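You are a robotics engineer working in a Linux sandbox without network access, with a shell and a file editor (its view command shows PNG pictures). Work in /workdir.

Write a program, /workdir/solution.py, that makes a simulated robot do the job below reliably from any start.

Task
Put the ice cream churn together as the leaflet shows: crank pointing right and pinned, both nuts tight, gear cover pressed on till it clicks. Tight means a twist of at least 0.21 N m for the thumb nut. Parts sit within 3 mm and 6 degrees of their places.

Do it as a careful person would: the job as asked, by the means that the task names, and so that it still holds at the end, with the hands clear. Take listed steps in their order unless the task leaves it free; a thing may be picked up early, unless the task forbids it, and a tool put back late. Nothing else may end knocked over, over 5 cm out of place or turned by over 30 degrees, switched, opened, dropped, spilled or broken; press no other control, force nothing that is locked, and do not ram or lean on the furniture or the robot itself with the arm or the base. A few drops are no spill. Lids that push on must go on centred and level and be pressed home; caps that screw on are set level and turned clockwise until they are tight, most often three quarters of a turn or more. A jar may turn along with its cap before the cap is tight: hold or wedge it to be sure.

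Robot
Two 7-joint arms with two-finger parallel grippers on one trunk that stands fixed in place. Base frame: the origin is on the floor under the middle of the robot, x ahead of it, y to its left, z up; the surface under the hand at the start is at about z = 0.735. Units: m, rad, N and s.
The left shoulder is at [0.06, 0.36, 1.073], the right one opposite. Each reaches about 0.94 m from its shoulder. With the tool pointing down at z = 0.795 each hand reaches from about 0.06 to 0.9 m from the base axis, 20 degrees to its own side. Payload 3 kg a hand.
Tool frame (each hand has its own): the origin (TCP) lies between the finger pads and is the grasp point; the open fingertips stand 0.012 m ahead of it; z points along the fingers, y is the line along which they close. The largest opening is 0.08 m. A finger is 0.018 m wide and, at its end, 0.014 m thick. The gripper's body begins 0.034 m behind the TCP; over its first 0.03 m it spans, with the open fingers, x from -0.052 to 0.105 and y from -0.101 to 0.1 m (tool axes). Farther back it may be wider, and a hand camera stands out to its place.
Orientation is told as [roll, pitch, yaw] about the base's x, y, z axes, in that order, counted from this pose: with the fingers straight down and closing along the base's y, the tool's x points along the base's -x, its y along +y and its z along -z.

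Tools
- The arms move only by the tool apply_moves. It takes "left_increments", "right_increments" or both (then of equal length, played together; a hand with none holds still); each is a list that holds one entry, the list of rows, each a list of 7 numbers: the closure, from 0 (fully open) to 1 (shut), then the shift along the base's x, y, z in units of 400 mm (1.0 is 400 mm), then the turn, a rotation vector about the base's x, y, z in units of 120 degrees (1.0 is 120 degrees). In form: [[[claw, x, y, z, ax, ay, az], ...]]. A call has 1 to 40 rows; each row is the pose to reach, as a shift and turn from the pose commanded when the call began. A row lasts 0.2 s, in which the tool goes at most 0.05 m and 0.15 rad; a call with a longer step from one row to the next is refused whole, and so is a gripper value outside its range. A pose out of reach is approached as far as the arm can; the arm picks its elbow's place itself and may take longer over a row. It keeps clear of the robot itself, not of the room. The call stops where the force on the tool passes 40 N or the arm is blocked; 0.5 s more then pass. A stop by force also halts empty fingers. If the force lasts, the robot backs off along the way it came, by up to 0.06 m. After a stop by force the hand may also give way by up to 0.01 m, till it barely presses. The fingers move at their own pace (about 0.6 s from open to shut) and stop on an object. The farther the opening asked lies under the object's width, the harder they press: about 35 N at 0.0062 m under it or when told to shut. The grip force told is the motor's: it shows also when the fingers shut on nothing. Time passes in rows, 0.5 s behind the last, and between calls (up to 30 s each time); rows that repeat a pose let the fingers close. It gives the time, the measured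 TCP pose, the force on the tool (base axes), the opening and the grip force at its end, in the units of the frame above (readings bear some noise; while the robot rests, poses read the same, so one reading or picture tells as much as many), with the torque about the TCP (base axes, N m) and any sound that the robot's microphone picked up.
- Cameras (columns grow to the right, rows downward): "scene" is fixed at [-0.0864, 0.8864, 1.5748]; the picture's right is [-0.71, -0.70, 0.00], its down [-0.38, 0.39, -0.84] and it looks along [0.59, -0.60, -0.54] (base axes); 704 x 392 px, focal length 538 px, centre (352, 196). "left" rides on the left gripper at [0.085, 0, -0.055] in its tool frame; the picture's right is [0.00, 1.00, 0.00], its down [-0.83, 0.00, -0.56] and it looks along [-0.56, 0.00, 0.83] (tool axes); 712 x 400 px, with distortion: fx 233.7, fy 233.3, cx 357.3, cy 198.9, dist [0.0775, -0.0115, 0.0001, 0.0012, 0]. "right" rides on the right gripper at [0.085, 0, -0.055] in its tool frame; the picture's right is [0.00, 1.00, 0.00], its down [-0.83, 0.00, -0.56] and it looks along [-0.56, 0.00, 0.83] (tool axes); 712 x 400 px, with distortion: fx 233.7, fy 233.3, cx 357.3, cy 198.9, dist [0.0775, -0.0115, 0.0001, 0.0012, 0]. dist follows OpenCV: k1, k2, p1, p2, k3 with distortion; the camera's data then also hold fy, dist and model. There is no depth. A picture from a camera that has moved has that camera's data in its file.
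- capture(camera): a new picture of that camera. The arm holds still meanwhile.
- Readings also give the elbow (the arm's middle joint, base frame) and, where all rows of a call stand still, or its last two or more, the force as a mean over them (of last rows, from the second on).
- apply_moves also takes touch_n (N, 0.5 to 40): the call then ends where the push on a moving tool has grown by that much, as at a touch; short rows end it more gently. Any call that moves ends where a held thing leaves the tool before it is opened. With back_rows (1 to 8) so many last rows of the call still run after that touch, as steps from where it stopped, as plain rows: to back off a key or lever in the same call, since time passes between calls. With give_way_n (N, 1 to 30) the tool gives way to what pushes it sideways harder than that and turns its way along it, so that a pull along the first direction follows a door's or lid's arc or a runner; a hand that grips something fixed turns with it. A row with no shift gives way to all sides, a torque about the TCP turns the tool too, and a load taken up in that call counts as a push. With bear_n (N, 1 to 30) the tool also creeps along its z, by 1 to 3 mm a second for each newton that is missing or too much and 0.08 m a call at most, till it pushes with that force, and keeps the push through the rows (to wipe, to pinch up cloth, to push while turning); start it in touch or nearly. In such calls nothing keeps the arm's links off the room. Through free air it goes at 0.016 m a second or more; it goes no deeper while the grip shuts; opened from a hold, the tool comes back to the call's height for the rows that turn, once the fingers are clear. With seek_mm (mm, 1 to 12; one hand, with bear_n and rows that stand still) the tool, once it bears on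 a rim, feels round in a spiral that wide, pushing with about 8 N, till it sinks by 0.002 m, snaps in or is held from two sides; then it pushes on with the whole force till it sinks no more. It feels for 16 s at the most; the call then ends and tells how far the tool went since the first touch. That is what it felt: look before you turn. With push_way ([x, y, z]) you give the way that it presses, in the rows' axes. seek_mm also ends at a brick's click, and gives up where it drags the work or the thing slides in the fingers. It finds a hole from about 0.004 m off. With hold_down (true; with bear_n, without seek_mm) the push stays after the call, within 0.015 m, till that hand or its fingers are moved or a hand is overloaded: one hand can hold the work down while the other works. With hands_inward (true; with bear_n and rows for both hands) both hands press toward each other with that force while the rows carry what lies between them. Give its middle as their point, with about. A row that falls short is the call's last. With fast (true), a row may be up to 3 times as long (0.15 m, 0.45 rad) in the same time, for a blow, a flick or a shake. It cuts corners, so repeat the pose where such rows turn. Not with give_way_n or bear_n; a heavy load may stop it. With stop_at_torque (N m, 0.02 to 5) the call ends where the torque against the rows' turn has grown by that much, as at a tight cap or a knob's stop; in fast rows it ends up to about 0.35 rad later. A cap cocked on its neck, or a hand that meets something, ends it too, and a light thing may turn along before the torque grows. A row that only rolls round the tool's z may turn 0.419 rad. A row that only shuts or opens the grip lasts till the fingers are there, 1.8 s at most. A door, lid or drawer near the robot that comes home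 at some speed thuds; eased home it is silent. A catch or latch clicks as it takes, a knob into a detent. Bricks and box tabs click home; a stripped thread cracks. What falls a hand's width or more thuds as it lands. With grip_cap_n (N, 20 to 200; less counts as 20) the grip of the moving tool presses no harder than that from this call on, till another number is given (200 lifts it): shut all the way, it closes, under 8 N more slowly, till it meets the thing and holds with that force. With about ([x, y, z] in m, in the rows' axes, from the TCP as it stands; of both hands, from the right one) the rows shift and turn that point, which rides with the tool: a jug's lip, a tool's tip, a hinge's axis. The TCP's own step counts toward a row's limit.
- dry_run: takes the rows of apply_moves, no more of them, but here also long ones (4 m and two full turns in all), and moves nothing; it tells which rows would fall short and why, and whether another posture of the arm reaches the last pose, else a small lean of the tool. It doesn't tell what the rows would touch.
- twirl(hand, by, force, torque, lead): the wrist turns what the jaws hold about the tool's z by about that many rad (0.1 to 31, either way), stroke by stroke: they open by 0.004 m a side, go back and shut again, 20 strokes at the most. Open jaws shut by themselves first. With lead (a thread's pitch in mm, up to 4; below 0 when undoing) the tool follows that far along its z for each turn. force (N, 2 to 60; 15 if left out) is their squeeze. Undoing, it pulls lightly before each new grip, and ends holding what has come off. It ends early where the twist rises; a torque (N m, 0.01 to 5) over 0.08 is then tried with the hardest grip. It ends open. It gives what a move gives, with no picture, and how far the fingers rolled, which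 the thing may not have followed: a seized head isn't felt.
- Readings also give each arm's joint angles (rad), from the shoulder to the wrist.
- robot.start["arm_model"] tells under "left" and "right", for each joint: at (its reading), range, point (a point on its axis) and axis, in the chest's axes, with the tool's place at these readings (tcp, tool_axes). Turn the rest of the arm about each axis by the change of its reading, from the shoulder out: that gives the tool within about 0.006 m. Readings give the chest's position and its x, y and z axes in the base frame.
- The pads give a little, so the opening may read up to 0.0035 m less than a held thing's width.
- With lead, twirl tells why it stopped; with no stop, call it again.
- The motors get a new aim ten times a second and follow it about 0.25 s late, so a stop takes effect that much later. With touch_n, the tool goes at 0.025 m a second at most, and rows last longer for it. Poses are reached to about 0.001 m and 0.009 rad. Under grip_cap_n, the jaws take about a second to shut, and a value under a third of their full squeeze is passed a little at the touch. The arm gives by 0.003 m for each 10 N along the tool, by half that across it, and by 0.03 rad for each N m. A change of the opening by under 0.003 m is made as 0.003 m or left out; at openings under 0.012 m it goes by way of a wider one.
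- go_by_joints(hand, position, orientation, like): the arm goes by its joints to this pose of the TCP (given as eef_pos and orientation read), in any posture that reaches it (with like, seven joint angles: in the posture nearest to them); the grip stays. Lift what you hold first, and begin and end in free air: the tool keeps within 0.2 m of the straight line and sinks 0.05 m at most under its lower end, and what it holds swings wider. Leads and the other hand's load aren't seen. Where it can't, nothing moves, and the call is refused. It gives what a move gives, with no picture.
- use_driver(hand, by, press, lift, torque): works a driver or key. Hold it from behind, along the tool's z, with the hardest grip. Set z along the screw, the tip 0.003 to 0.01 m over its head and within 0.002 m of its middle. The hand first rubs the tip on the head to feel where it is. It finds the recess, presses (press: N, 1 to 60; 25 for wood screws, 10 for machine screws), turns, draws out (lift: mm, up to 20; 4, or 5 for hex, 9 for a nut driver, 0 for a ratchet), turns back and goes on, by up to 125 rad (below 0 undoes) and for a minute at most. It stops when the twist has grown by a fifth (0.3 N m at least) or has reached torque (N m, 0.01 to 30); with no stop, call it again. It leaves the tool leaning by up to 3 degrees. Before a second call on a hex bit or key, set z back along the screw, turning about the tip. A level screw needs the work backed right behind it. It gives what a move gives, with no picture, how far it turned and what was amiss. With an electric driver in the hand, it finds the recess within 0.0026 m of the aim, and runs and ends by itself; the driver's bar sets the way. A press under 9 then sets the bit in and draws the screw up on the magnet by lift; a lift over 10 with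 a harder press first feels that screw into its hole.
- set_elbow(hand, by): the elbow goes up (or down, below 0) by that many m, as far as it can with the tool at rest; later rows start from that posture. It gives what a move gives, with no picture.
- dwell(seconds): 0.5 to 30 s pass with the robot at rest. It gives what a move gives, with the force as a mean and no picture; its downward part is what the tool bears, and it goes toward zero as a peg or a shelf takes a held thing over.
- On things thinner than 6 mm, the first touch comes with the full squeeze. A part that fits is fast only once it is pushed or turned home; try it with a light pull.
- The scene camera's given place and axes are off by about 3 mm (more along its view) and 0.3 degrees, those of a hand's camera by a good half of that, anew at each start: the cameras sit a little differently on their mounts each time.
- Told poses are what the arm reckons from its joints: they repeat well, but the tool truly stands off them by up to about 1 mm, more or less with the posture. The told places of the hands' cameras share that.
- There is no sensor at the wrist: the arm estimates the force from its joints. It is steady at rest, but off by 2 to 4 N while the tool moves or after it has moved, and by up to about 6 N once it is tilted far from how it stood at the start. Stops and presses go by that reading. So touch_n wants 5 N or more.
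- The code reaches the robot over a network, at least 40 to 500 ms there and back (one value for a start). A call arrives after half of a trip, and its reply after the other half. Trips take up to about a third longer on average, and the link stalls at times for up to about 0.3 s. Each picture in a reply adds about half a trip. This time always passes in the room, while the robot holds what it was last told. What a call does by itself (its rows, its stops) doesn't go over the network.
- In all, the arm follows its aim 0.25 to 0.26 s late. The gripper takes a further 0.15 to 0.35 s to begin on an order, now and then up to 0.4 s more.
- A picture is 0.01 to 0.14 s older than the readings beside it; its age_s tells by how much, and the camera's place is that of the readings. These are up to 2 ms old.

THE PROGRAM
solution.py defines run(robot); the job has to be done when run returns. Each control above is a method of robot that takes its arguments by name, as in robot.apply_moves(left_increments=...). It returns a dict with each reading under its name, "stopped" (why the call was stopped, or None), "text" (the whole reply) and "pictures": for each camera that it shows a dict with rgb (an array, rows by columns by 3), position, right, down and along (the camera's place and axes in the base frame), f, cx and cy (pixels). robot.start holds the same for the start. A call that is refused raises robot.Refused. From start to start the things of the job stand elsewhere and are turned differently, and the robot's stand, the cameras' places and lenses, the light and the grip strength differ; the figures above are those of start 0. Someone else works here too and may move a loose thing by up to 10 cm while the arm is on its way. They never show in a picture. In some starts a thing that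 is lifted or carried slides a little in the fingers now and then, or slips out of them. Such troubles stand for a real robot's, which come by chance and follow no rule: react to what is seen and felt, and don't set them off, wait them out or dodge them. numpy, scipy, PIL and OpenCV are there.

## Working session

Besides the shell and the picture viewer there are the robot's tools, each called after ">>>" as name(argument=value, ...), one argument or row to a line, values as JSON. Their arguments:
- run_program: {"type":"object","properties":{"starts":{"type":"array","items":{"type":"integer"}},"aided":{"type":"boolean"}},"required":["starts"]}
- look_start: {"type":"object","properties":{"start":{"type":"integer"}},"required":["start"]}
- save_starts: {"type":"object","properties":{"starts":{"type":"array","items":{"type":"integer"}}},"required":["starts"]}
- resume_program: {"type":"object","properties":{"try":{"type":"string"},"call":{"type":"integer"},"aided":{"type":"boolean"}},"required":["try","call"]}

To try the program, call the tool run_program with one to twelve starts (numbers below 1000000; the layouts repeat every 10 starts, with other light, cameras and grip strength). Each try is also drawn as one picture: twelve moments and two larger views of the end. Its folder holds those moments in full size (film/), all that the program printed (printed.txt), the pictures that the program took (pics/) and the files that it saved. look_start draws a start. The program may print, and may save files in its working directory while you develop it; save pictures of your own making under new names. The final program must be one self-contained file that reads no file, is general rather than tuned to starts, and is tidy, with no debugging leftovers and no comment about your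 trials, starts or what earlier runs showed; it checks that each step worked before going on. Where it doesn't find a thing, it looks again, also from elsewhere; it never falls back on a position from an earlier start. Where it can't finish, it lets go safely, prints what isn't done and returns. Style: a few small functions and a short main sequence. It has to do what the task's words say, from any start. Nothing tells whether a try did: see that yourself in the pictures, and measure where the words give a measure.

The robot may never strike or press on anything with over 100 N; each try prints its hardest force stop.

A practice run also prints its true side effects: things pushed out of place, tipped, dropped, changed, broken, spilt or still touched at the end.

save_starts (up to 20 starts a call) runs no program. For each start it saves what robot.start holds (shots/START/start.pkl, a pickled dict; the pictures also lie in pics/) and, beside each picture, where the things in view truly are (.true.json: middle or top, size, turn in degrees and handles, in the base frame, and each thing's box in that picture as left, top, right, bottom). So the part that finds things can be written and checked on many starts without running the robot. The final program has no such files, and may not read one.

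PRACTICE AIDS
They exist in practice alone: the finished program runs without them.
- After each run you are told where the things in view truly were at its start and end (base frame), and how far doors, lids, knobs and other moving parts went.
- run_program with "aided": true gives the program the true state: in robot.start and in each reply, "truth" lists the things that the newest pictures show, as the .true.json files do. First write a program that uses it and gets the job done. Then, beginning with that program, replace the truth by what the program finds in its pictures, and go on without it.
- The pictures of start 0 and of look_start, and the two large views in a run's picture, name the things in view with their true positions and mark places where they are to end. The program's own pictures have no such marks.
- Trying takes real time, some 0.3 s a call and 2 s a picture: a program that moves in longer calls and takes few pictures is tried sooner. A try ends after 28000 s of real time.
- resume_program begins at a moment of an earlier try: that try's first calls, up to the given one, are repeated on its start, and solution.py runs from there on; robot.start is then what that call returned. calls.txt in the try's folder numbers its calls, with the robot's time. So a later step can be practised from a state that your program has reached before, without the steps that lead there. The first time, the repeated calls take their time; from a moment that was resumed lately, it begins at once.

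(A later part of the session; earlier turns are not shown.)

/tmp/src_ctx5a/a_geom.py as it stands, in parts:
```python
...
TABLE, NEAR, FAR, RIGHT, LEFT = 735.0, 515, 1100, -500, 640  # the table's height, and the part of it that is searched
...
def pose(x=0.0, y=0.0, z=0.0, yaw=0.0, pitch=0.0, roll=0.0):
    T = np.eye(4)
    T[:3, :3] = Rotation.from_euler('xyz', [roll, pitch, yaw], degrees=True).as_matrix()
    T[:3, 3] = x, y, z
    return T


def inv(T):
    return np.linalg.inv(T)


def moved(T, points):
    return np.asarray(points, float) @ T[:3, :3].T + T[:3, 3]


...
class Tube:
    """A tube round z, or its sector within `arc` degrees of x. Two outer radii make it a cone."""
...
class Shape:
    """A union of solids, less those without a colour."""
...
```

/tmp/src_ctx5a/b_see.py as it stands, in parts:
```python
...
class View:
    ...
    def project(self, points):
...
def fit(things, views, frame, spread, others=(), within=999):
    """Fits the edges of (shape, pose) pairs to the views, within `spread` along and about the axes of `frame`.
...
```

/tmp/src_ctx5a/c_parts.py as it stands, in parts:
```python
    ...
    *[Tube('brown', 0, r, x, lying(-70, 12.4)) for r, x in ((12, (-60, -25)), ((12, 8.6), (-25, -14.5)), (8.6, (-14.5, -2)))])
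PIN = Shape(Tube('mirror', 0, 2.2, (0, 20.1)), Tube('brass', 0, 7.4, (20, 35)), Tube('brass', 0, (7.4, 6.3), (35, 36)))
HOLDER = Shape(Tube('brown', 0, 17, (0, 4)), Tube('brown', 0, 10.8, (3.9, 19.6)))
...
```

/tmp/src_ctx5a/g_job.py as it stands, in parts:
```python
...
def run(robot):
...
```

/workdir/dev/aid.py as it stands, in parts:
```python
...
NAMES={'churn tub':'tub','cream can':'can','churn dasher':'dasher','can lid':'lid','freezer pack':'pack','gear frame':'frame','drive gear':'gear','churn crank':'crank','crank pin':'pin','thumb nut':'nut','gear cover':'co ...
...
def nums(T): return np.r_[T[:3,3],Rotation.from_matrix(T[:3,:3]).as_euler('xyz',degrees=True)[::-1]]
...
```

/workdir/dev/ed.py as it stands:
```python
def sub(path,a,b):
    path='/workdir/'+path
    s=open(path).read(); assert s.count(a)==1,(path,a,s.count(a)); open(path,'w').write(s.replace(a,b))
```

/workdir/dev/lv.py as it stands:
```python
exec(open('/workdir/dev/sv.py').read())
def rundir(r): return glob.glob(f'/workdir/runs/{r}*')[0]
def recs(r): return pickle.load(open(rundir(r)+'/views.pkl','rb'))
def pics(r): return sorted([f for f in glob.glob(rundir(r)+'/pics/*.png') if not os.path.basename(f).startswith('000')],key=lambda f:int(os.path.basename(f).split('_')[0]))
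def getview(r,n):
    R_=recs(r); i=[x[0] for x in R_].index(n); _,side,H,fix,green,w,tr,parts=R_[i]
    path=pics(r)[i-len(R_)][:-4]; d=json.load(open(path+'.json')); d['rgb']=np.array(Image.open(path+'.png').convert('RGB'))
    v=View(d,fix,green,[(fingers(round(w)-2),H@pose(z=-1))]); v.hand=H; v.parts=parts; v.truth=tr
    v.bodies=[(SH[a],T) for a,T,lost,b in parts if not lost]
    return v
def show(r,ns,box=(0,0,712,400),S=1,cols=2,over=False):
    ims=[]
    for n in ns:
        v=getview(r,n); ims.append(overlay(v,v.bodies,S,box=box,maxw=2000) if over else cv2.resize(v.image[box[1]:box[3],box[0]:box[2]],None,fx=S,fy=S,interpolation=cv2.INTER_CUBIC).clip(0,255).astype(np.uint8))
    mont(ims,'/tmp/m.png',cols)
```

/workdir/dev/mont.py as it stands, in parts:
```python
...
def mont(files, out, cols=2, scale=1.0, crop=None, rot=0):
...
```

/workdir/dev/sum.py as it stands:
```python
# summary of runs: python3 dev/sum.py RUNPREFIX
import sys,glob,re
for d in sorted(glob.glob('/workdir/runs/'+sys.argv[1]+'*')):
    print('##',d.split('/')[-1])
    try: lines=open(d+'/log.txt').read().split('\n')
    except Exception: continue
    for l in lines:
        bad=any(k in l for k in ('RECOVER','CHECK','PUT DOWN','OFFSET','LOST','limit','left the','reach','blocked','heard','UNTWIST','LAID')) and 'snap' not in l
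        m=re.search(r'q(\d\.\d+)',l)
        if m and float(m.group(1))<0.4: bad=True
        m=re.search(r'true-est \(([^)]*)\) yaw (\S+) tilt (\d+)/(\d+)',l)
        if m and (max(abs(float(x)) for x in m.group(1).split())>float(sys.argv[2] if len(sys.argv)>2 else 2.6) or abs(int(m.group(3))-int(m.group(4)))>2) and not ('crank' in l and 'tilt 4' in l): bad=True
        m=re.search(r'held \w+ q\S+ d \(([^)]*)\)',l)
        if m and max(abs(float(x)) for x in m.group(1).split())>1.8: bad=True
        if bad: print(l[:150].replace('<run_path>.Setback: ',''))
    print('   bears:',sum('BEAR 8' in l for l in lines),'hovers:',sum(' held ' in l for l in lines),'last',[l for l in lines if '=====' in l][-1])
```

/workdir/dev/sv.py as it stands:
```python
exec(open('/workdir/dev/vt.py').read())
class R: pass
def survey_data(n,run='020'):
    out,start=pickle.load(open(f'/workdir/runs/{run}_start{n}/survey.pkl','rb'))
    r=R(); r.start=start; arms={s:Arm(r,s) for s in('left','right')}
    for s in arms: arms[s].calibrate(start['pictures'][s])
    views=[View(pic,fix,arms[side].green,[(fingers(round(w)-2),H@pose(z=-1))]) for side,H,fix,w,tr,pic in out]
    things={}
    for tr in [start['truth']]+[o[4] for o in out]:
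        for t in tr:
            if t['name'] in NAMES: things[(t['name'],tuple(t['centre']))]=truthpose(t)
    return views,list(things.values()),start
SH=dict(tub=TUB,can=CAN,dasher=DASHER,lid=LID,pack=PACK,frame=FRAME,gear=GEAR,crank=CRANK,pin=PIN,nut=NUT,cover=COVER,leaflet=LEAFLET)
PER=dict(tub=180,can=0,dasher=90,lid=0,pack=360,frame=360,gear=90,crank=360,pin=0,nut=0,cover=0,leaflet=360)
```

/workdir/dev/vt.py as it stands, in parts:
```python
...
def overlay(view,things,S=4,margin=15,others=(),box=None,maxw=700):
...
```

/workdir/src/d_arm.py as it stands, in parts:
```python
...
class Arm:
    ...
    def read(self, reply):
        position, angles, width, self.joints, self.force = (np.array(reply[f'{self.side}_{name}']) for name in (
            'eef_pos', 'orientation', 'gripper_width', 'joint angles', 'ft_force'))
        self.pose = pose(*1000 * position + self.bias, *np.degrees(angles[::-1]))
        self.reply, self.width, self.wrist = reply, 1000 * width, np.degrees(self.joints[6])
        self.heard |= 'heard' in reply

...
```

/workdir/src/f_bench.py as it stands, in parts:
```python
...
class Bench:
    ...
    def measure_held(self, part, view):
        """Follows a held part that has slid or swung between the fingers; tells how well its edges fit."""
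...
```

```bash
cd /workdir; python3 dev/sum.py 033 | cut -c1-170; for s in 3 5; do echo "### $s"; awk '/===== crank/{p=1} p' runs/033_start$s/log.txt | cut -c1-170 | head -48; done
```

```text
## 033_start1
#67   held dasher q0.70 d (0.2 -0.1 -1.1 2.1 0.3 0.3) true-est (-1.1 -0.2 0.8) yaw 0 tilt 0/0
#110   held pack q0.64 d (-0.5 -0.0 0.2 2.0 -2.1 -0.0) true-est (-0.6 0.4 -2.7) yaw 0 tilt 2/2
#157   held frame q0.65 d (-0.1 -0.0 -1.1 -0.0 2.0 0.1) true-est (-2.6 0.3 0.9) yaw 0 tilt 2/2
#256 RECOVER the gear is not where it was
#319   meas crank q0.39 d (0.2 -2.2 0.0 -0.7) true-est (-1.8 2.8 -3.0) yaw 0 tilt 4/0
#340   OFFSET (0.3 -0.6 2.7)
   bears: 0 hovers: 12 last #319 ===== pin t=1078 cpu 106
## 033_start3
#20 PUT DOWN nut (625.0 275.0 735.0) tilt 0
#106   OFFSET (-0.4 0.3 2.9)
#164   held pack q0.59 d (-0.9 -0.1 -4.6 1.2 -2.7 -0.1) true-est (0.5 -0.5 0.3) yaw -0 tilt 2/3
#181   meas frame q0.60 d (0.1 -0.6 0.0 0.0) true-est (-2.7 -1.6 -0.3) yaw 0 tilt 0/0
#196   meas frame q0.63 d (-0.4 -0.2 0.0 -0.1) true-est (-2.9 -1.5 -0.3) yaw 0 tilt 0/0
#219   OFFSET (-0.1 0.0 2.9)
#248     l (625.1 275.1 775.5 -14.7 0.4 0.3) F (-0.9 -2.5 0.7) w0.0 the held thing left the tool 
#248 RECOVER stopped in row 5 (left hand): the held thing left the tool; the commanded pose is now the measured one
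#316 RECOVER the gear is not where it was
#350   held cover q0.48 d (1.9 0.1 -1.5 0.5 2.7 -0.4) true-est (-1.0 -1.1 1.9) yaw 0 tilt 0/3
#393   held pin q0.62 d (0.3 0.0 0.5 -0.1 4.6 0.1) true-est (2.0 -0.4 0.4) yaw 0 tilt 0/5
#399   held pin q0.55 d (0.0 -0.0 0.1 0.0 0.0 0.0) true-est (2.3 0.6 -0.4) yaw 0 tilt 5/0
#405   held pin q0.60 d (0.0 0.0 0.0 0.0 0.0 0.0) true-est (2.5 0.3 -0.5) yaw 0 tilt 4/0
#411   held pin q0.65 d (0.0 0.0 0.0 0.0 0.0 0.0) true-est (1.6 0.4 -0.5) yaw 0 tilt 4/0
#417   held pin q0.62 d (0.0 0.0 -0.0 0.0 0.0 0.0) true-est (2.3 0.2 -0.1) yaw 0 tilt 4/0
#423   held pin q0.59 d (0.0 -0.0 0.0 0.0 0.0 0.0) true-est (2.5 0.3 -0.5) yaw 0 tilt 4/0
#427 RECOVER the pin does not go in
#427 PUT DOWN pin (624.4 -65.8 735.0) tilt 0
#431   held pin q0.39 d (-0.1 0.0 -0.2 0.0 0.0 0.0) true-est (0.5 1.2 0.7) yaw 0 tilt 4/0
#459 find tub wide LOST
#473 find tub wide LOST
#473 RECOVER the tub is nowhere to be seen
#483 find tub wide LOST
#491 UNTWIST left (0.9 -0.7 -0.9 2.5 -0.6 1.2 0.4)
#498 find tub wide LOST
#498 RECOVER the tub is nowhere to be seen
#508 find tub wide LOST
#522 find tub wide LOST
#522 RECOVER the tub is nowhere to be seen
#532 find tub wide LOST
#546 find tub wide LOST
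#546 RECOVER the tub is nowhere to be seen
   bears: 0 hovers: 21 last #379 ===== pin t=1073 cpu 142
## 033_start5
#20 PUT DOWN nut (600.0 200.0 735.0) tilt 0
#207     l (599.3 201.5 870.2 -29.4 0.1 0.1) F (0.5 0.5 -0.7) w0.0 the held thing left the tool 
#207 RECOVER stopped in row 5 (left hand): the held thing left the tool; the commanded pose is now the measured one
#344   held cover q0.58 d (0.8 0.1 -1.0 0.5 2.7 -0.4) true-est (0.5 -0.7 1.2) yaw 0 tilt 0/3
#376   OFFSET (1.8 -1.2 1.3)
#390   held pin q0.72 d (1.0 -0.1 -1.7 -0.0 -2.7 -0.1) true-est (-0.8 -2.7 1.4) yaw 0 tilt 0/3
#396   held pin q0.68 d (0.1 -0.0 0.0 -0.0 0.0 -0.0) true-est (-1.1 -2.6 2.2) yaw 0 tilt 4/0
#402   held pin q0.65 d (0.1 0.0 -0.0 -0.0 0.0 -0.0) true-est (-0.6 -2.8 1.9) yaw 0 tilt 5/1
#408   held pin q0.64 d (0.0 0.0 -0.1 -0.0 0.0 -0.0) true-est (-1.1 -3.2 2.4) yaw 0 tilt 5/0
#414   held pin q0.66 d (0.1 -0.0 0.0 -0.0 0.0 -0.0) true-est (-1.2 -2.6 2.0) yaw 0 tilt 5/1
#420   held pin q0.70 d (0.1 0.0 0.1 -0.0 0.0 -0.0) true-est (-1.4 -2.5 2.1) yaw 0 tilt 5/0
#424 RECOVER the pin does not go in
#424 PUT DOWN pin (624.0 -64.0 735.0) tilt 0
#428   held pin q0.73 d (0.0 0.0 -0.0 -0.0 0.0 -0.0) true-est (-1.2 -3.2 2.0) yaw 0 tilt 5/0
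#445 find pin near (646.3 -26.2 742.4) yaw 63 tilt 90 true-est (9.7 16.2 0.6) yaw 0 tilt 90/90
#456 find tub wide LOST
#470 find tub wide LOST
#470 RECOVER the tub is nowhere to be seen
#480 find tub wide LOST
#494 find tub wide LOST
#494 RECOVER the tub is nowhere to be seen
#504   OFFSET (0.0 2.4 -1.0)
#504 find tub wide LOST
#512 UNTWIST left (2.2 0.5 -2.4 2.5 0.4 1.1 -0.4)
#519 find tub wide LOST
#519 RECOVER the tub is nowhere to be seen
#529 find tub wide LOST
#543 find tub wide LOST
#543 RECOVER the tub is nowhere to be seen
   bears: 3 hovers: 21 last #376 ===== pin t=1204 cpu 135
### 3
#358 ===== crank t=1037 cpu 140
#358 take crank right (745.4 -139.0 755.2 71.3 -12.0 0.0) -> (646.4 56.9 883.8 87.3 -12.0 0.0) cpu 141
#361   meas crank q0.70 d (1.3 0.6 0.0 0.3) true-est (-1.6 -0.1 -0.4) yaw 0 tilt 0/0
#364   meas crank q0.60 d (-0.3 0.4 0.0 0.4) true-est (-1.6 -0.3 -0.4) yaw -0 tilt 0/0
#368   took w9.3
#372   held crank q0.50 d (-0.6 0.1 -0.2 -0.1 0.0 -0.0) true-est (-0.4 -0.1 -0.3) yaw -0 tilt 0/0
#372   churn d (1.2 0.6 -0.1) true-est (-1.4 -1.3 -0.2) yaw 1
#374     r (645.8 57.6 883.7 87.5 -11.7 0.2) F (-0.9 0.3 -1.3) w9.3 TOUCH 
#375   in crank (-2.3 -0.4 -0.2 0.9 0.5 -0.3)
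#379   meas crank q0.44 d (0.4 -2.1 0.0 -0.2) true-est (-1.2 2.3 -3.0) yaw -1 tilt 4/0
#379 ===== pin t=1073 cpu 142
#379 take pin right (623.9 -65.5 771.1 54.2 -18.0 0.0) -> (629.0 85.9 898.6 27.2 -18.0 0.0) cpu 145
#382   meas pin q0.44 d (2.1 0.2 0.0 -0.0) true-est (1.7 -1.0 -0.0) yaw 0 tilt 0/0
#385   meas pin q0.45 d (-0.7 1.9 0.0 -0.0) true-est (0.6 0.8 -0.0) yaw 0 tilt 0/0
#389   took w13.3
#393   held pin q0.62 d (0.3 0.0 0.5 -0.1 4.6 0.1) true-est (2.0 -0.4 0.4) yaw 0 tilt 0/5
#393   churn d (-1.0 -0.8 -1.6) true-est (-0.4 -0.6 -0.2) yaw 2
#395     r (628.2 87.7 915.7 25.6 -22.5 -0.5) F (0.9 3.0 0.4) w13.3 TOUCH 
#399   held pin q0.55 d (0.0 -0.0 0.1 0.0 0.0 0.0) true-est (2.3 0.6 -0.4) yaw 0 tilt 5/0
#399   churn d (-0.2 -0.6 -0.9) true-est (-0.1 -0.0 -0.2) yaw 3
#401     r (628.1 88.8 916.1 24.9 -22.1 -0.2) F (1.7 2.2 1.1) w13.3 TOUCH 
#405   held pin q0.60 d (0.0 0.0 0.0 0.0 0.0 0.0) true-est (2.5 0.3 -0.5) yaw 0 tilt 4/0
#405   churn d (0.0 -0.6 -0.2) true-est (-0.0 0.6 -0.2) yaw 4
#407     r (629.1 88.0 916.0 28.8 -22.4 -0.1) F (0.8 2.5 1.8) w13.3 TOUCH 
#411   held pin q0.65 d (0.0 0.0 0.0 0.0 0.0 0.0) true-est (1.6 0.4 -0.5) yaw 0 tilt 4/0
#411   churn d (-0.2 -0.1 -0.4) true-est (0.2 0.7 -0.2) yaw 4
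#413     r (626.6 89.9 916.0 20.2 -22.4 -0.5) F (-0.1 3.7 0.5) w13.3 TOUCH 
#417   held pin q0.62 d (0.0 0.0 -0.0 0.0 0.0 0.0) true-est (2.3 0.2 -0.1) yaw 0 tilt 4/0
#417   churn d (0.4 0.1 -0.1) true-est (-0.2 0.6 -0.2) yaw 4
#419     r (628.0 90.6 916.4 24.0 -22.5 -0.5) F (1.6 3.3 0.6) w13.3 TOUCH 
#423   held pin q0.59 d (0.0 -0.0 0.0 0.0 0.0 0.0) true-est (2.5 0.3 -0.5) yaw 0 tilt 4/0
#423   churn d (-0.4 -0.7 -0.0) true-est (0.3 1.2 -0.2) yaw 4
#425     r (626.9 88.2 916.2 23.9 -22.8 -0.2) F (0.8 2.6 2.0) w13.3 TOUCH 
#427 RECOVER the pin does not go in
#427 PUT DOWN pin (624.4 -65.8 735.0) tilt 0
#431   held pin q0.39 d (-0.1 0.0 -0.2 0.0 0.0 0.0) true-est (0.5 1.2 0.7) yaw 0 tilt 4/0
#433     r (622.6 -68.4 770.6 54.3 -22.5 -0.3) F (0.4 1.7 -1.1) w13.3 TOUCH 
#448 find pin near (624.8 -64.9 753.0) yaw 0 tilt 0 true-est (0.2 -0.1 -0.0) yaw 0 tilt 0/0
#459 find tub wide LOST
#473 find tub wide LOST
#473 RECOVER the tub is nowhere to be seen
#483 find tub wide LOST
#491 UNTWIST left (0.9 -0.7 -0.9 2.5 -0.6 1.2 0.4)
#498 find tub wide LOST
#498 RECOVER the tub is nowhere to be seen
#508 find tub wide LOST
#522 find tub wide LOST
#522 RECOVER the tub is nowhere to be seen
### 5
#353 ===== crank t=1159 cpu 132
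#353 take crank right (652.2 -128.9 755.4 105.3 -6.0 0.0) -> (646.3 53.2 884.0 94.2 -6.0 0.0) cpu 133
#356   meas crank q0.84 d (-0.6 0.1 0.0 0.2) true-est (-0.0 -0.5 -0.4) yaw -1 tilt 0/0
#359   meas crank q0.77 d (-0.2 -0.1 0.0 -0.1) true-est (0.2 -0.4 -0.4) yaw -1 tilt 0/0
#363   took w9.6
#367   held crank q0.49 d (-0.2 -0.1 -0.2 0.2 -0.2 -0.0) true-est (0.8 -0.2 0.6) yaw -1 tilt 1/0
#367   churn d (-0.1 0.5 -0.0) true-est (1.5 -0.1 -0.2) yaw -0
#369     r (612.5 52.0 884.2 93.2 -5.5 0.5) F (0.4 1.8 -3.7) w9.6 TOUCH 
#370   BEAR 8 moved (25.1 2.7 0.1)
#371   BEAR 8 moved (7.7 0.6 -0.6)
#372   in crank (-0.8 1.0 -0.8 0.9 -0.2 -0.2)
#376   OFFSET (1.8 -1.2 1.3)
#376   meas crank q0.41 d (0.6 -0.8 0.0 -0.5) true-est (-0.1 -0.2 -3.0) yaw -1 tilt 4/0
#376 ===== pin t=1204 cpu 135
#376 take pin right (623.1 -68.2 771.1 52.7 -18.0 0.0) -> (624.7 78.3 898.6 49.2 -18.0 0.0) cpu 138
#379   meas pin q0.67 d (-0.0 -2.7 0.0 -0.0) true-est (0.7 -1.5 -0.0) yaw 0 tilt 0/0
#382   meas pin q0.62 d (0.4 0.5 0.0 -0.0) true-est (1.0 -1.0 -0.0) yaw 0 tilt 0/0
#386   took w13.5
#390   held pin q0.72 d (1.0 -0.1 -1.7 -0.0 -2.7 -0.1) true-est (-0.8 -2.7 1.4) yaw 0 tilt 0/3
#390   churn d (0.4 1.0 0.4) true-est (1.2 -1.2 -0.2) yaw -0
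#392     r (624.3 78.1 917.4 49.0 -15.5 0.6) F (1.6 2.0 -0.5) w13.5 TOUCH 
#396   held pin q0.68 d (0.1 -0.0 0.0 -0.0 0.0 -0.0) true-est (-1.1 -2.6 2.2) yaw 0 tilt 4/0
#396   churn d (-0.2 0.1 0.2) true-est (1.5 -1.2 -0.2) yaw -1
#398     r (623.7 76.9 916.9 49.1 -15.2 0.6) F (3.0 2.1 0.7) w13.5 TOUCH 
#402   held pin q0.65 d (0.1 0.0 -0.0 -0.0 0.0 -0.0) true-est (-0.6 -2.8 1.9) yaw 0 tilt 5/1
#402   churn d (-0.3 0.1 0.0) true-est (1.8 -1.3 -0.2) yaw -1
#404     r (624.8 77.7 916.8 53.8 -15.6 0.2) F (1.1 2.7 0.9) w13.8 TOUCH 
#408   held pin q0.64 d (0.0 0.0 -0.1 -0.0 0.0 -0.0) true-est (-1.1 -3.2 2.4) yaw 0 tilt 5/0
#408   churn d (0.1 -0.0 0.0) true-est (1.8 -1.3 -0.2) yaw -1
#410     r (622.4 76.9 917.6 44.9 -15.3 0.3) F (0.5 2.8 0.1) w13.8 TOUCH 
#414   held pin q0.66 d (0.1 -0.0 0.0 -0.0 0.0 -0.0) true-est (-1.2 -2.6 2.0) yaw 0 tilt 5/1
#414   churn d (0.2 0.0 -0.0) true-est (1.6 -1.3 -0.2) yaw -1
#416     r (623.7 78.7 916.7 49.4 -15.5 0.7) F (0.6 0.6 0.2) w13.5 TOUCH 
#420   held pin q0.70 d (0.1 0.0 0.1 -0.0 0.0 -0.0) true-est (-1.4 -2.5 2.1) yaw 0 tilt 5/0
#420   churn d (0.0 -0.0 -0.1) true-est (1.5 -1.3 -0.2) yaw -1
#422     r (624.4 76.3 916.8 49.1 -15.4 0.6) F (2.1 1.6 0.8) w13.5 TOUCH 
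#424 RECOVER the pin does not go in
#424 PUT DOWN pin (624.0 -64.0 735.0) tilt 0
#428   held pin q0.73 d (0.0 0.0 -0.0 -0.0 0.0 -0.0) true-est (-1.2 -3.2 2.0) yaw 0 tilt 5/0
#430     r (621.3 -67.4 789.8 52.2 -15.4 0.3) F (1.7 3.5 -0.1) w13.5 TOUCH 
#445 find pin near (646.3 -26.2 742.4) yaw 63 tilt 90 true-est (9.7 16.2 0.6) yaw 0 tilt 90/90
#456 find tub wide LOST
#470 find tub wide LOST
#470 RECOVER the tub is nowhere to be seen
#480 find tub wide LOST
#494 find tub wide LOST
#494 RECOVER the tub is nowhere to be seen
#504   OFFSET (0.0 2.4 -1.0)
```

```bash
cd /workdir; cat > /tmp/a.py <<'EOF'
exec(open('/workdir/dev/lv.py').read())
ims=[]
for r,n in (('033_start3',385),('033_start3',399),('033_start5',382),('033_start5',396)):
    v=getview(r,n); T=v.parts[-1][1]; c=v.project(moved(T,[[0,0,5]]))[0].astype(int); box=(c[0]-75,c[1]-65,c[0]+75,c[1]+65)
    ims.append(cv2.resize(v.image[box[1]:box[3],box[0]:box[2]],None,fx=3.2,fy=3.2,interpolation=cv2.INTER_CUBIC).clip(0,255).astype(np.uint8))
    ims.append(overlay(v,v.bodies,3.2,box=box,maxw=2000))
mont(ims,'/tmp/m.png',4)
EOF
python3 /tmp/a.py
```

```text
(no output)
```

View /tmp/m.png

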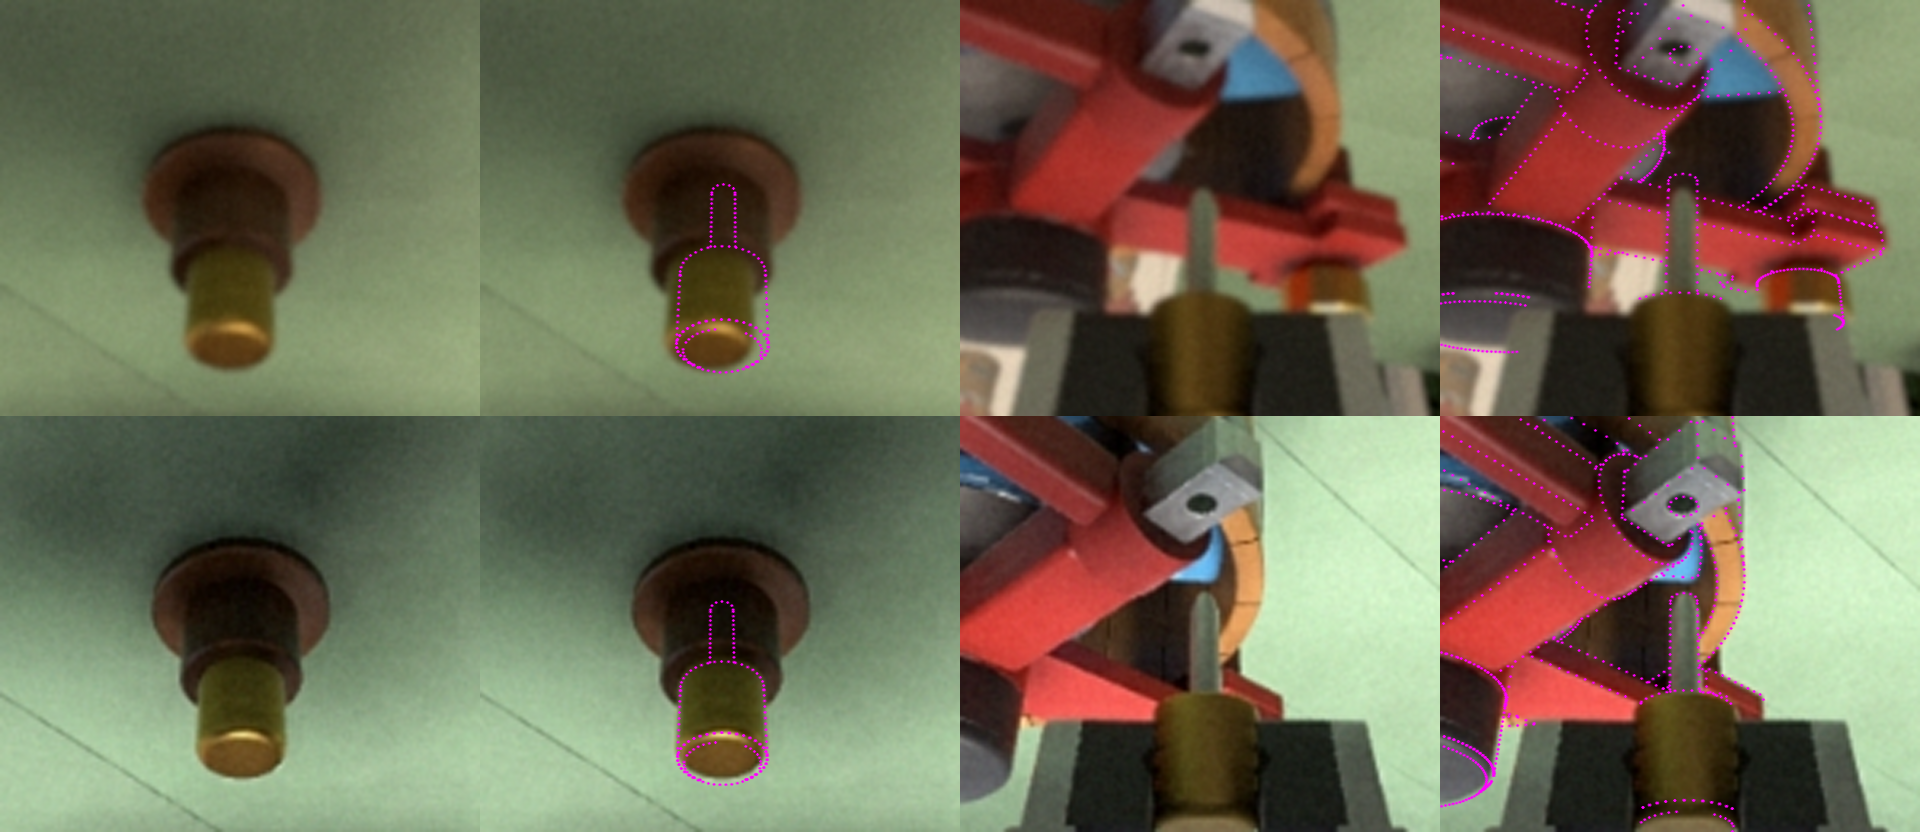

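```bash
cd /workdir; cat > /tmp/a.py <<'EOF'
exec(open('/workdir/dev/lv.py').read())
ims=[]
R_=recs('032'); ns=[r[0] for r in R_ if r[0]>700]; print(ns)
for n in (706,723,727,731,738,748):
    n=min(ns,key=lambda m:abs(m-n)); v=getview('032',n); T=v.parts[-1][1]
    if n in(723,727,731): T=getview('032',ns[ns.index(731)+1]).parts[-1][1]
    c=v.project(moved(T,[[0,0,18]]))[0].astype(int); box=(c[0]-40,c[1]-40,c[0]+40,c[1]+40)
    ims.append(cv2.resize(v.image[box[1]:box[3],box[0]:box[2]],None,fx=5,fy=5,interpolation=cv2.INTER_CUBIC).clip(0,255).astype(np.uint8))
    ims.append(overlay(v,[(PIN,T)],5,box=box,maxw=2000))
mont(ims,'/tmp/m.png',4)
EOF
python3 /tmp/a.py
```

```text
[703, 706, 714, 723, 727, 731, 736, 739, 748, 755]
```

View /tmp/m.png

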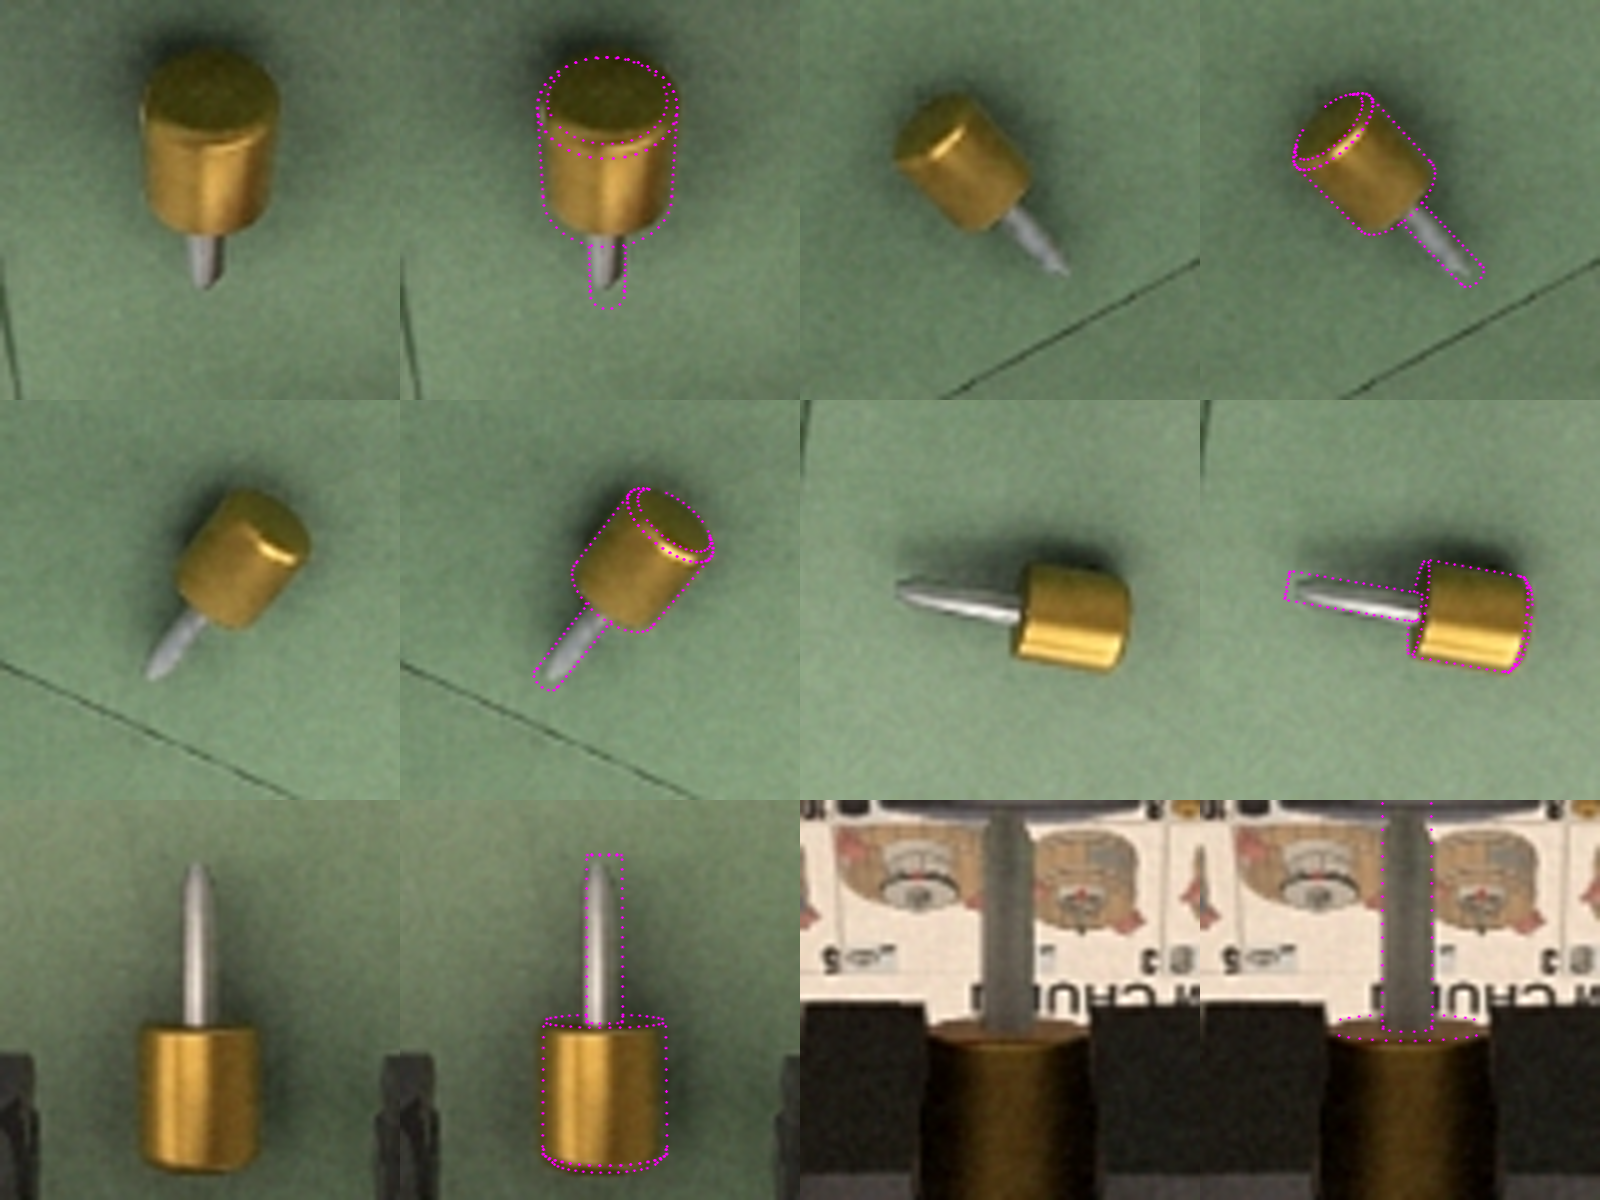

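```bash
cd /workdir; cat > dev/cal.py <<'EOF'
exec(open('/workdir/dev/lv.py').read())
def calibrate(build,p,sets,steps=(0.5,0.25),rounds=2):
    # sets: (views, T, rest or None, spread, others)
    p=dict(p); Ts=[s[1] for s in sets]
    def q(p,keep=False):
        sh=build(**p); out=[]
        for i,(views,_,rest,spread,others) in enumerate(sets):
            T=Ts[i].copy()
            if rest is not None: T[2,3]+=TABLE-moved(T,sh.cloud)[:,2].min()
            m,qq=fit([(sh,T)],views,pose(*moved(T,sh.middle)),spread,others); out.append(qq)
            if keep: Ts[i]=m@T
        return out
    print('start',np.round(q(p,True),3).tolist())
    for st in steps:
        for _ in range(rounds):
            for k in p:
                v=[np.mean(q(dict(p,**{k:p[k]+d}))) for d in(-st,0,st)]; c=v[0]-2*v[1]+v[2]
                p[k]=round(float(p[k]+(np.clip(0.5*(v[0]-v[2])/c,-1,1) if c<0 else np.sign(v[2]-v[0]))*st),2)
            print(p,np.round(q(p,True),3).tolist(),flush=True)
    return p,Ts
def after(r,n,i):
    R_=recs(r); return next(x for x in R_ if x[0]>n)[7][i][1]
EOF
cat > /tmp/a.py <<'EOF'
exec(open('/workdir/dev/cal.py').read())
def build(R,r,z0,z1,ch,tl,tr): return Shape(Tube('mirror',0,(tr,r),(0,tl)),Tube('mirror',0,r,(tl-0.05,z0+0.1)),Tube('brass',0,R,(z0,z1-ch)),Tube('brass',0,(R,R-ch),(z1-ch,z1)))
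sets=[([getview('032',n) for n in ns],after('032',ns[-1] if ns[-1]<730 else 731,12),1,(1,1,0,0,0,2),[]) for ns in ((703,706),(723,727,731),(736,739))]
sets+=[([getview('031',n) for n in [x[0] for x in recs('031') if 212<x[0]<=224]],after('031',224,12),1,(1,1,0,0,0,2),[])]
calibrate(build,dict(R=7.1,r=2.1,z0=20,z1=36,ch=0.8,tl=5,tr=0.8),sets)
EOF
timeout 550 python3 /tmp/a.py
```

```text
start [0.0, 0.666, 0.58, 0.642]
{'R': 7.07, 'r': 1.6, 'z0': 20.49, 'z1': 36.0, 'ch': 0.36, 'tl': 5.5, 'tr': 0.77} [0.0, 0.69, 0.632, 0.705]
{'R': 7.03, 'r': 1.11, 'z0': 20.66, 'z1': 35.89, 'ch': 0.26, 'tl': 5.36, 'tr': 0.7} [0.0, 0.704, 0.656, 0.721]
{'R': 6.99, 'r': 1.06, 'z0': 20.6, 'z1': 35.64, 'ch': 0.16, 'tl': 5.43, 'tr': 0.56} [0.0, 0.707, 0.661, 0.723]
{'R': 6.99, 'r': 1.05, 'z0': 20.47, 'z1': 35.56, 'ch': 0.19, 'tl': 5.68, 'tr': 0.59} [0.0, 0.71, 0.664, 0.724]
```

```bash
cd /workdir; cat > /tmp/e.py <<'EOF'
exec(open('/workdir/dev/ed.py').read())
C='src/c_parts.py'
sub(C,"PIN = Shape(Tube('mirror', 0, 2.2, (0, 20.1)), Tube('brass', 0, 7.4, (20, 35)), Tube('brass', 0, (7.4, 6.3), (35, 36)))",
"PIN = Shape(Tube('mirror', 0, (0.8, 2), (0, 4.5)), Tube('mirror', 0, 2, (4.4, 20.4)), Tube('brass', 0, 7, (20.3, 35.8)))")
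EOF
python3 /tmp/e.py; cat > dev/h1.py <<'EOF'
# replay measure_held on the first hover of each take: python3 dev/h1.py names run...
exec(open('/workdir/dev/lv.py').read())
import warnings; warnings.filterwarnings('ignore')
f=lambda v:'('+' '.join('%4.1f'%x for x in v)+')'
def tilt(T): return np.degrees(np.arccos(np.clip(T[2,2],-1,1)))
def held_cases(r):
    prev=None
    for rec in recs(r):
        k=next((i for i,p in enumerate(rec[7]) if p[3]=='Arm'),None)
        if k is not None and k!=prev: yield rec,k
        prev=k
def bench_at(rec):
    B=Bench(); hand=R(); hand.pose=rec[2]
    for p,(a,T,lost,b) in zip(B.parts,rec[7]):
        p.lost=lost; p.base={'Arm':hand,'Part':p.parent}.get(b)
        if T is not None: p.pose=T
    return B
if __name__=='__main__':
  for r in sys.argv[2:]:
    for rec,k in held_cases(r):
        B=bench_at(rec); p=B.parts[k]
        if sys.argv[1]!='all' and p.name not in sys.argv[1]: continue
        v=getview(r,rec[0]); H=rec[2]; T0=p.pose
        ts=[t for t in rec[6] or [] if NAMES.get(t['name'])==p.name]
        if not ts: continue
        t=min(ts,key=lambda t:np.linalg.norm(np.array(t['centre'])*1000-p.middle)); err=lambda:(np.array(t['centre'])*1000-p.middle)@H[:3,:3]
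        e0=err(); q=B.measure_held(p,v)
        print(r[-10:],rec[0],p.name,'q%.2f'%q,'err',f(e0),'->',f(err()),'turn',f(nums(inv(H)@p.pose@inv(T0)@H)[3:]),'tilt %d: %.0f->%.0f'%(t['tilt'],tilt(T0),tilt(p.pose)),'lean %.0f'%nums(H)[4])
EOF
python3 dev/h1.py pin,cover,gear,nut 033_start1 033_start3 033_start5 032 025_start0 025_start2 023
```

```text
033_start1 179 nut q0.57 err (-1.4  0.1 -0.1) -> (-1.5  0.1 -0.3) turn (-0.0  0.1 -0.0) tilt 0: 0->0 lean -13
033_start1 225 nut q0.64 err (-0.3  0.7  0.6) -> (-0.7  0.7  0.2) turn ( 0.0  0.0  0.0) tilt 0: 0->0 lean -0
033_start1 270 gear q0.64 err (-0.3  0.3 -0.3) -> (-0.2  0.3  0.3) turn (-0.0  0.0 -0.0) tilt 0: 0->0 lean -6
033_start1 290 cover q0.45 err ( 0.2  0.7  0.2) -> (-0.0  0.7  0.2) turn (-0.0  0.1 -0.0) tilt 0: 0->0 lean -12
033_start1 333 pin q0.71 err (-1.4  0.5  1.2) -> (-0.0  0.1  1.2) turn (-0.6  3.0  0.5) tilt 0: 0->3 lean -12
033_start3 24 nut q0.59 err ( 0.8  0.8  0.2) -> ( 0.7  0.8  0.1) turn ( 0.0  0.0  0.0) tilt 0: 0->0 lean -0
033_start3 212 nut q0.63 err (-0.4  0.3 -0.5) -> (-0.3  0.3 -0.3) turn (-0.0  0.0 -0.0) tilt 0: 0->0 lean 0
033_start3 285 nut q0.64 err ( 0.4  0.6  0.3) -> ( 0.2  0.5  0.3) turn (-0.0  0.1 -0.0) tilt 0: 0->0 lean -0
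033_start3 330 gear q0.53 err (-0.2 -1.1  0.5) -> (-0.0 -1.1  0.8) turn (-0.0  0.0 -0.0) tilt 0: 0->0 lean -5
033_start3 350 cover q0.48 err ( 0.4 -0.0  0.6) -> (-1.3 -0.1  2.1) turn ( 0.5  2.7 -0.4) tilt 0: 0->3 lean -6
033_start3 393 pin q0.70 err ( 0.6 -1.1  0.8) -> ( 0.6 -1.1  0.8) turn ( 0.0  0.0  0.0) tilt 0: 0->0 lean -18
033_start5 24 nut q0.63 err ( 1.0  0.9  0.1) -> ( 1.0  0.8  0.2) turn ( 0.0  0.2  0.0) tilt 0: 0->0 lean -6
033_start5 244 nut q0.71 err ( 1.0  0.1  0.7) -> ( 1.0  0.1  0.4) turn ( 0.0  1.7 -0.3) tilt 0: 0->2 lean -0
033_start5 285 nut q0.64 err ( 0.3  0.2  0.5) -> ( 0.5  0.1  0.9) turn ( 0.0  0.1  0.0) tilt 0: 0->0 lean 0
033_start5 324 gear q0.68 err ( 1.2 -1.1 -0.7) -> ( 1.3 -1.0  0.0) turn (-0.0 -0.0  0.0) tilt 0: 0->0 lean -6
033_start5 344 cover q0.58 err ( 0.7 -0.8  0.2) -> ( 0.2 -0.9  1.2) turn ( 0.5  2.7 -0.4) tilt 0: 0->3 lean -6
033_start5 390 pin q0.71 err (-0.2 -1.3  0.4) -> ( 0.1 -1.2  0.7) turn ( 0.0  0.0  0.0) tilt 0: 0->0 lean -18
032 396 nut q0.59 err ( 0.2 -0.3 -1.6) -> ( 0.6 -0.3 -1.0) turn ( 0.0  0.1  0.0) tilt 108: 108->108 lean 48
032 428 nut q0.67 err ( 0.1  1.0  1.6) -> ( 0.3  1.0  2.1) turn ( 0.0 -0.1 -0.0) tilt 1: 0->0 lean -47
032 470 nut q0.61 err (-0.0 -0.0  0.3) -> ( 0.0 -0.0  0.5) turn (-0.0  0.0 -0.0) tilt 0: 0->0 lean 0
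032 513 gear q0.66 err ( 0.9  0.8 -0.9) -> ( 1.1  0.8  0.1) turn (-0.0 -0.0  0.0) tilt 0: 0->0 lean -6
032 533 cover q0.64 err ( 0.8  0.3  0.2) -> ( 0.4  0.4  1.4) turn (-0.4 -4.0 -0.1) tilt 102: 102->98 lean -30
032 566 cover q0.52 err ( 2.2 -0.2  2.0) -> ( 2.0 -0.3  2.0) turn (-0.0  0.0  0.0) tilt 90: 90->90 lean 46
032 601 cover q0.53 err ( 2.4 -0.7  2.4) -> ( 2.2 -0.8  2.1) turn (-0.1  0.0 -0.0) tilt 90: 90->90 lean 46
032 635 cover q0.71 err ( 1.4  0.6  0.3) -> (-0.8  0.8  2.7) turn (-0.7 -1.6 -0.1) tilt 1: 0->2 lean -48
032 714 pin q0.82 err (-1.1  1.1 -0.4) -> (-0.5  1.0  0.3) turn ( 0.5 -0.2  0.0) tilt 91: 90->90 lean -12
032 748 pin q0.73 err (-1.6  0.1  1.3) -> (-1.5  0.1  1.3) turn (-0.0  0.0 -0.0) tilt 1: 0->0 lean -48
025_start0 277 nut q0.65 err ( 0.2 -0.7 -0.6) -> (-0.0 -0.6 -0.9) turn ( 0.0  0.2  0.0) tilt 0: 0->0 lean -17
025_start0 295 nut q0.64 err ( 1.3 -0.9  0.2) -> ( 1.1 -0.9  0.2) turn ( 0.0  0.0  0.0) tilt 1: 1->1 lean -0
025_start0 322 nut q0.65 err (-0.4  0.0  0.4) -> (-0.6 -0.0  0.1) turn (-0.0  0.0 -0.0) tilt 0: 0->0 lean 0
025_start0 360 gear q0.64 err ( 1.3  0.1  0.3) -> ( 0.9  0.5  0.3) turn ( 0.2 -0.0 -0.0) tilt 0: 0->0 lean -8
025_start0 379 cover q0.53 err ( 0.0  0.8  0.1) -> (-0.7  1.0  1.4) turn (-0.0  2.8 -0.3) tilt 0: 0->3 lean -8
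025_start0 442 pin q0.69 err (-1.0 -0.2 -5.1) -> ( 1.5  0.1  0.8) turn ( 0.0  3.7 -0.1) tilt 1: 0->4 lean -16
025_start2 24 nut q0.66 err ( 1.6  0.5 -0.4) -> ( 0.5  0.3  0.6) turn ( 0.2  2.0 -0.1) tilt 0: 0->2 lean 0
025_start2 203 nut q0.71 err ( 1.5  0.0  0.4) -> ( 1.0  0.0  0.9) turn ( 0.0  2.0 -0.1) tilt 0: 0->2 lean -0
025_start2 234 nut q0.69 err ( 1.7 -0.5 -0.2) -> ( 1.2 -0.5  0.5) turn ( 0.1  1.9 -0.1) tilt 0: 0->2 lean -0
025_start2 268 gear q0.57 err ( 1.1  0.2 -0.5) -> ( 1.1  0.2 -0.1) turn (-0.0 -0.0  0.0) tilt 0: 0->0 lean -8
025_start2 287 cover q0.37 err ( 1.5  0.4  0.9) -> ( 1.4  0.3  0.9) turn (-0.0  0.3 -0.0) tilt 0: 0->1 lean -8
025_start2 329 pin q0.56 err ( 1.9 -0.4 -0.4) -> ( 1.9 -0.5 -0.4) turn (-0.0  0.0 -0.0) tilt 1: 0->0 lean -16
023 167 nut q0.62 err ( 0.2 -0.2  0.4) -> (-0.1 -0.3  0.2) turn ( 0.0  0.0  0.0) tilt 0: 0->0 lean -0
023 199 nut q0.59 err (-0.2 -0.5 -0.0) -> (-0.0 -0.5  0.3) turn (-0.0  0.1  0.0) tilt 0: 0->0 lean 0
023 232 gear q0.72 err ( 0.7 -0.2  0.6) -> ( 0.8 -0.2  1.1) turn (-0.1 -0.0  0.0) tilt 0: 0->0 lean -8
023 250 cover q0.47 err ( 1.1 -0.7  0.1) -> ( 1.9 -0.6  1.7) turn (-0.0  0.3 -0.0) tilt 0: 0->0 lean -8
023 359 pin q0.73 err ( 0.5 -0.6  0.5) -> ( 2.2 -0.3  0.2) turn ( 0.3  4.0 -0.2) tilt 0: 0->4 lean -8
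```

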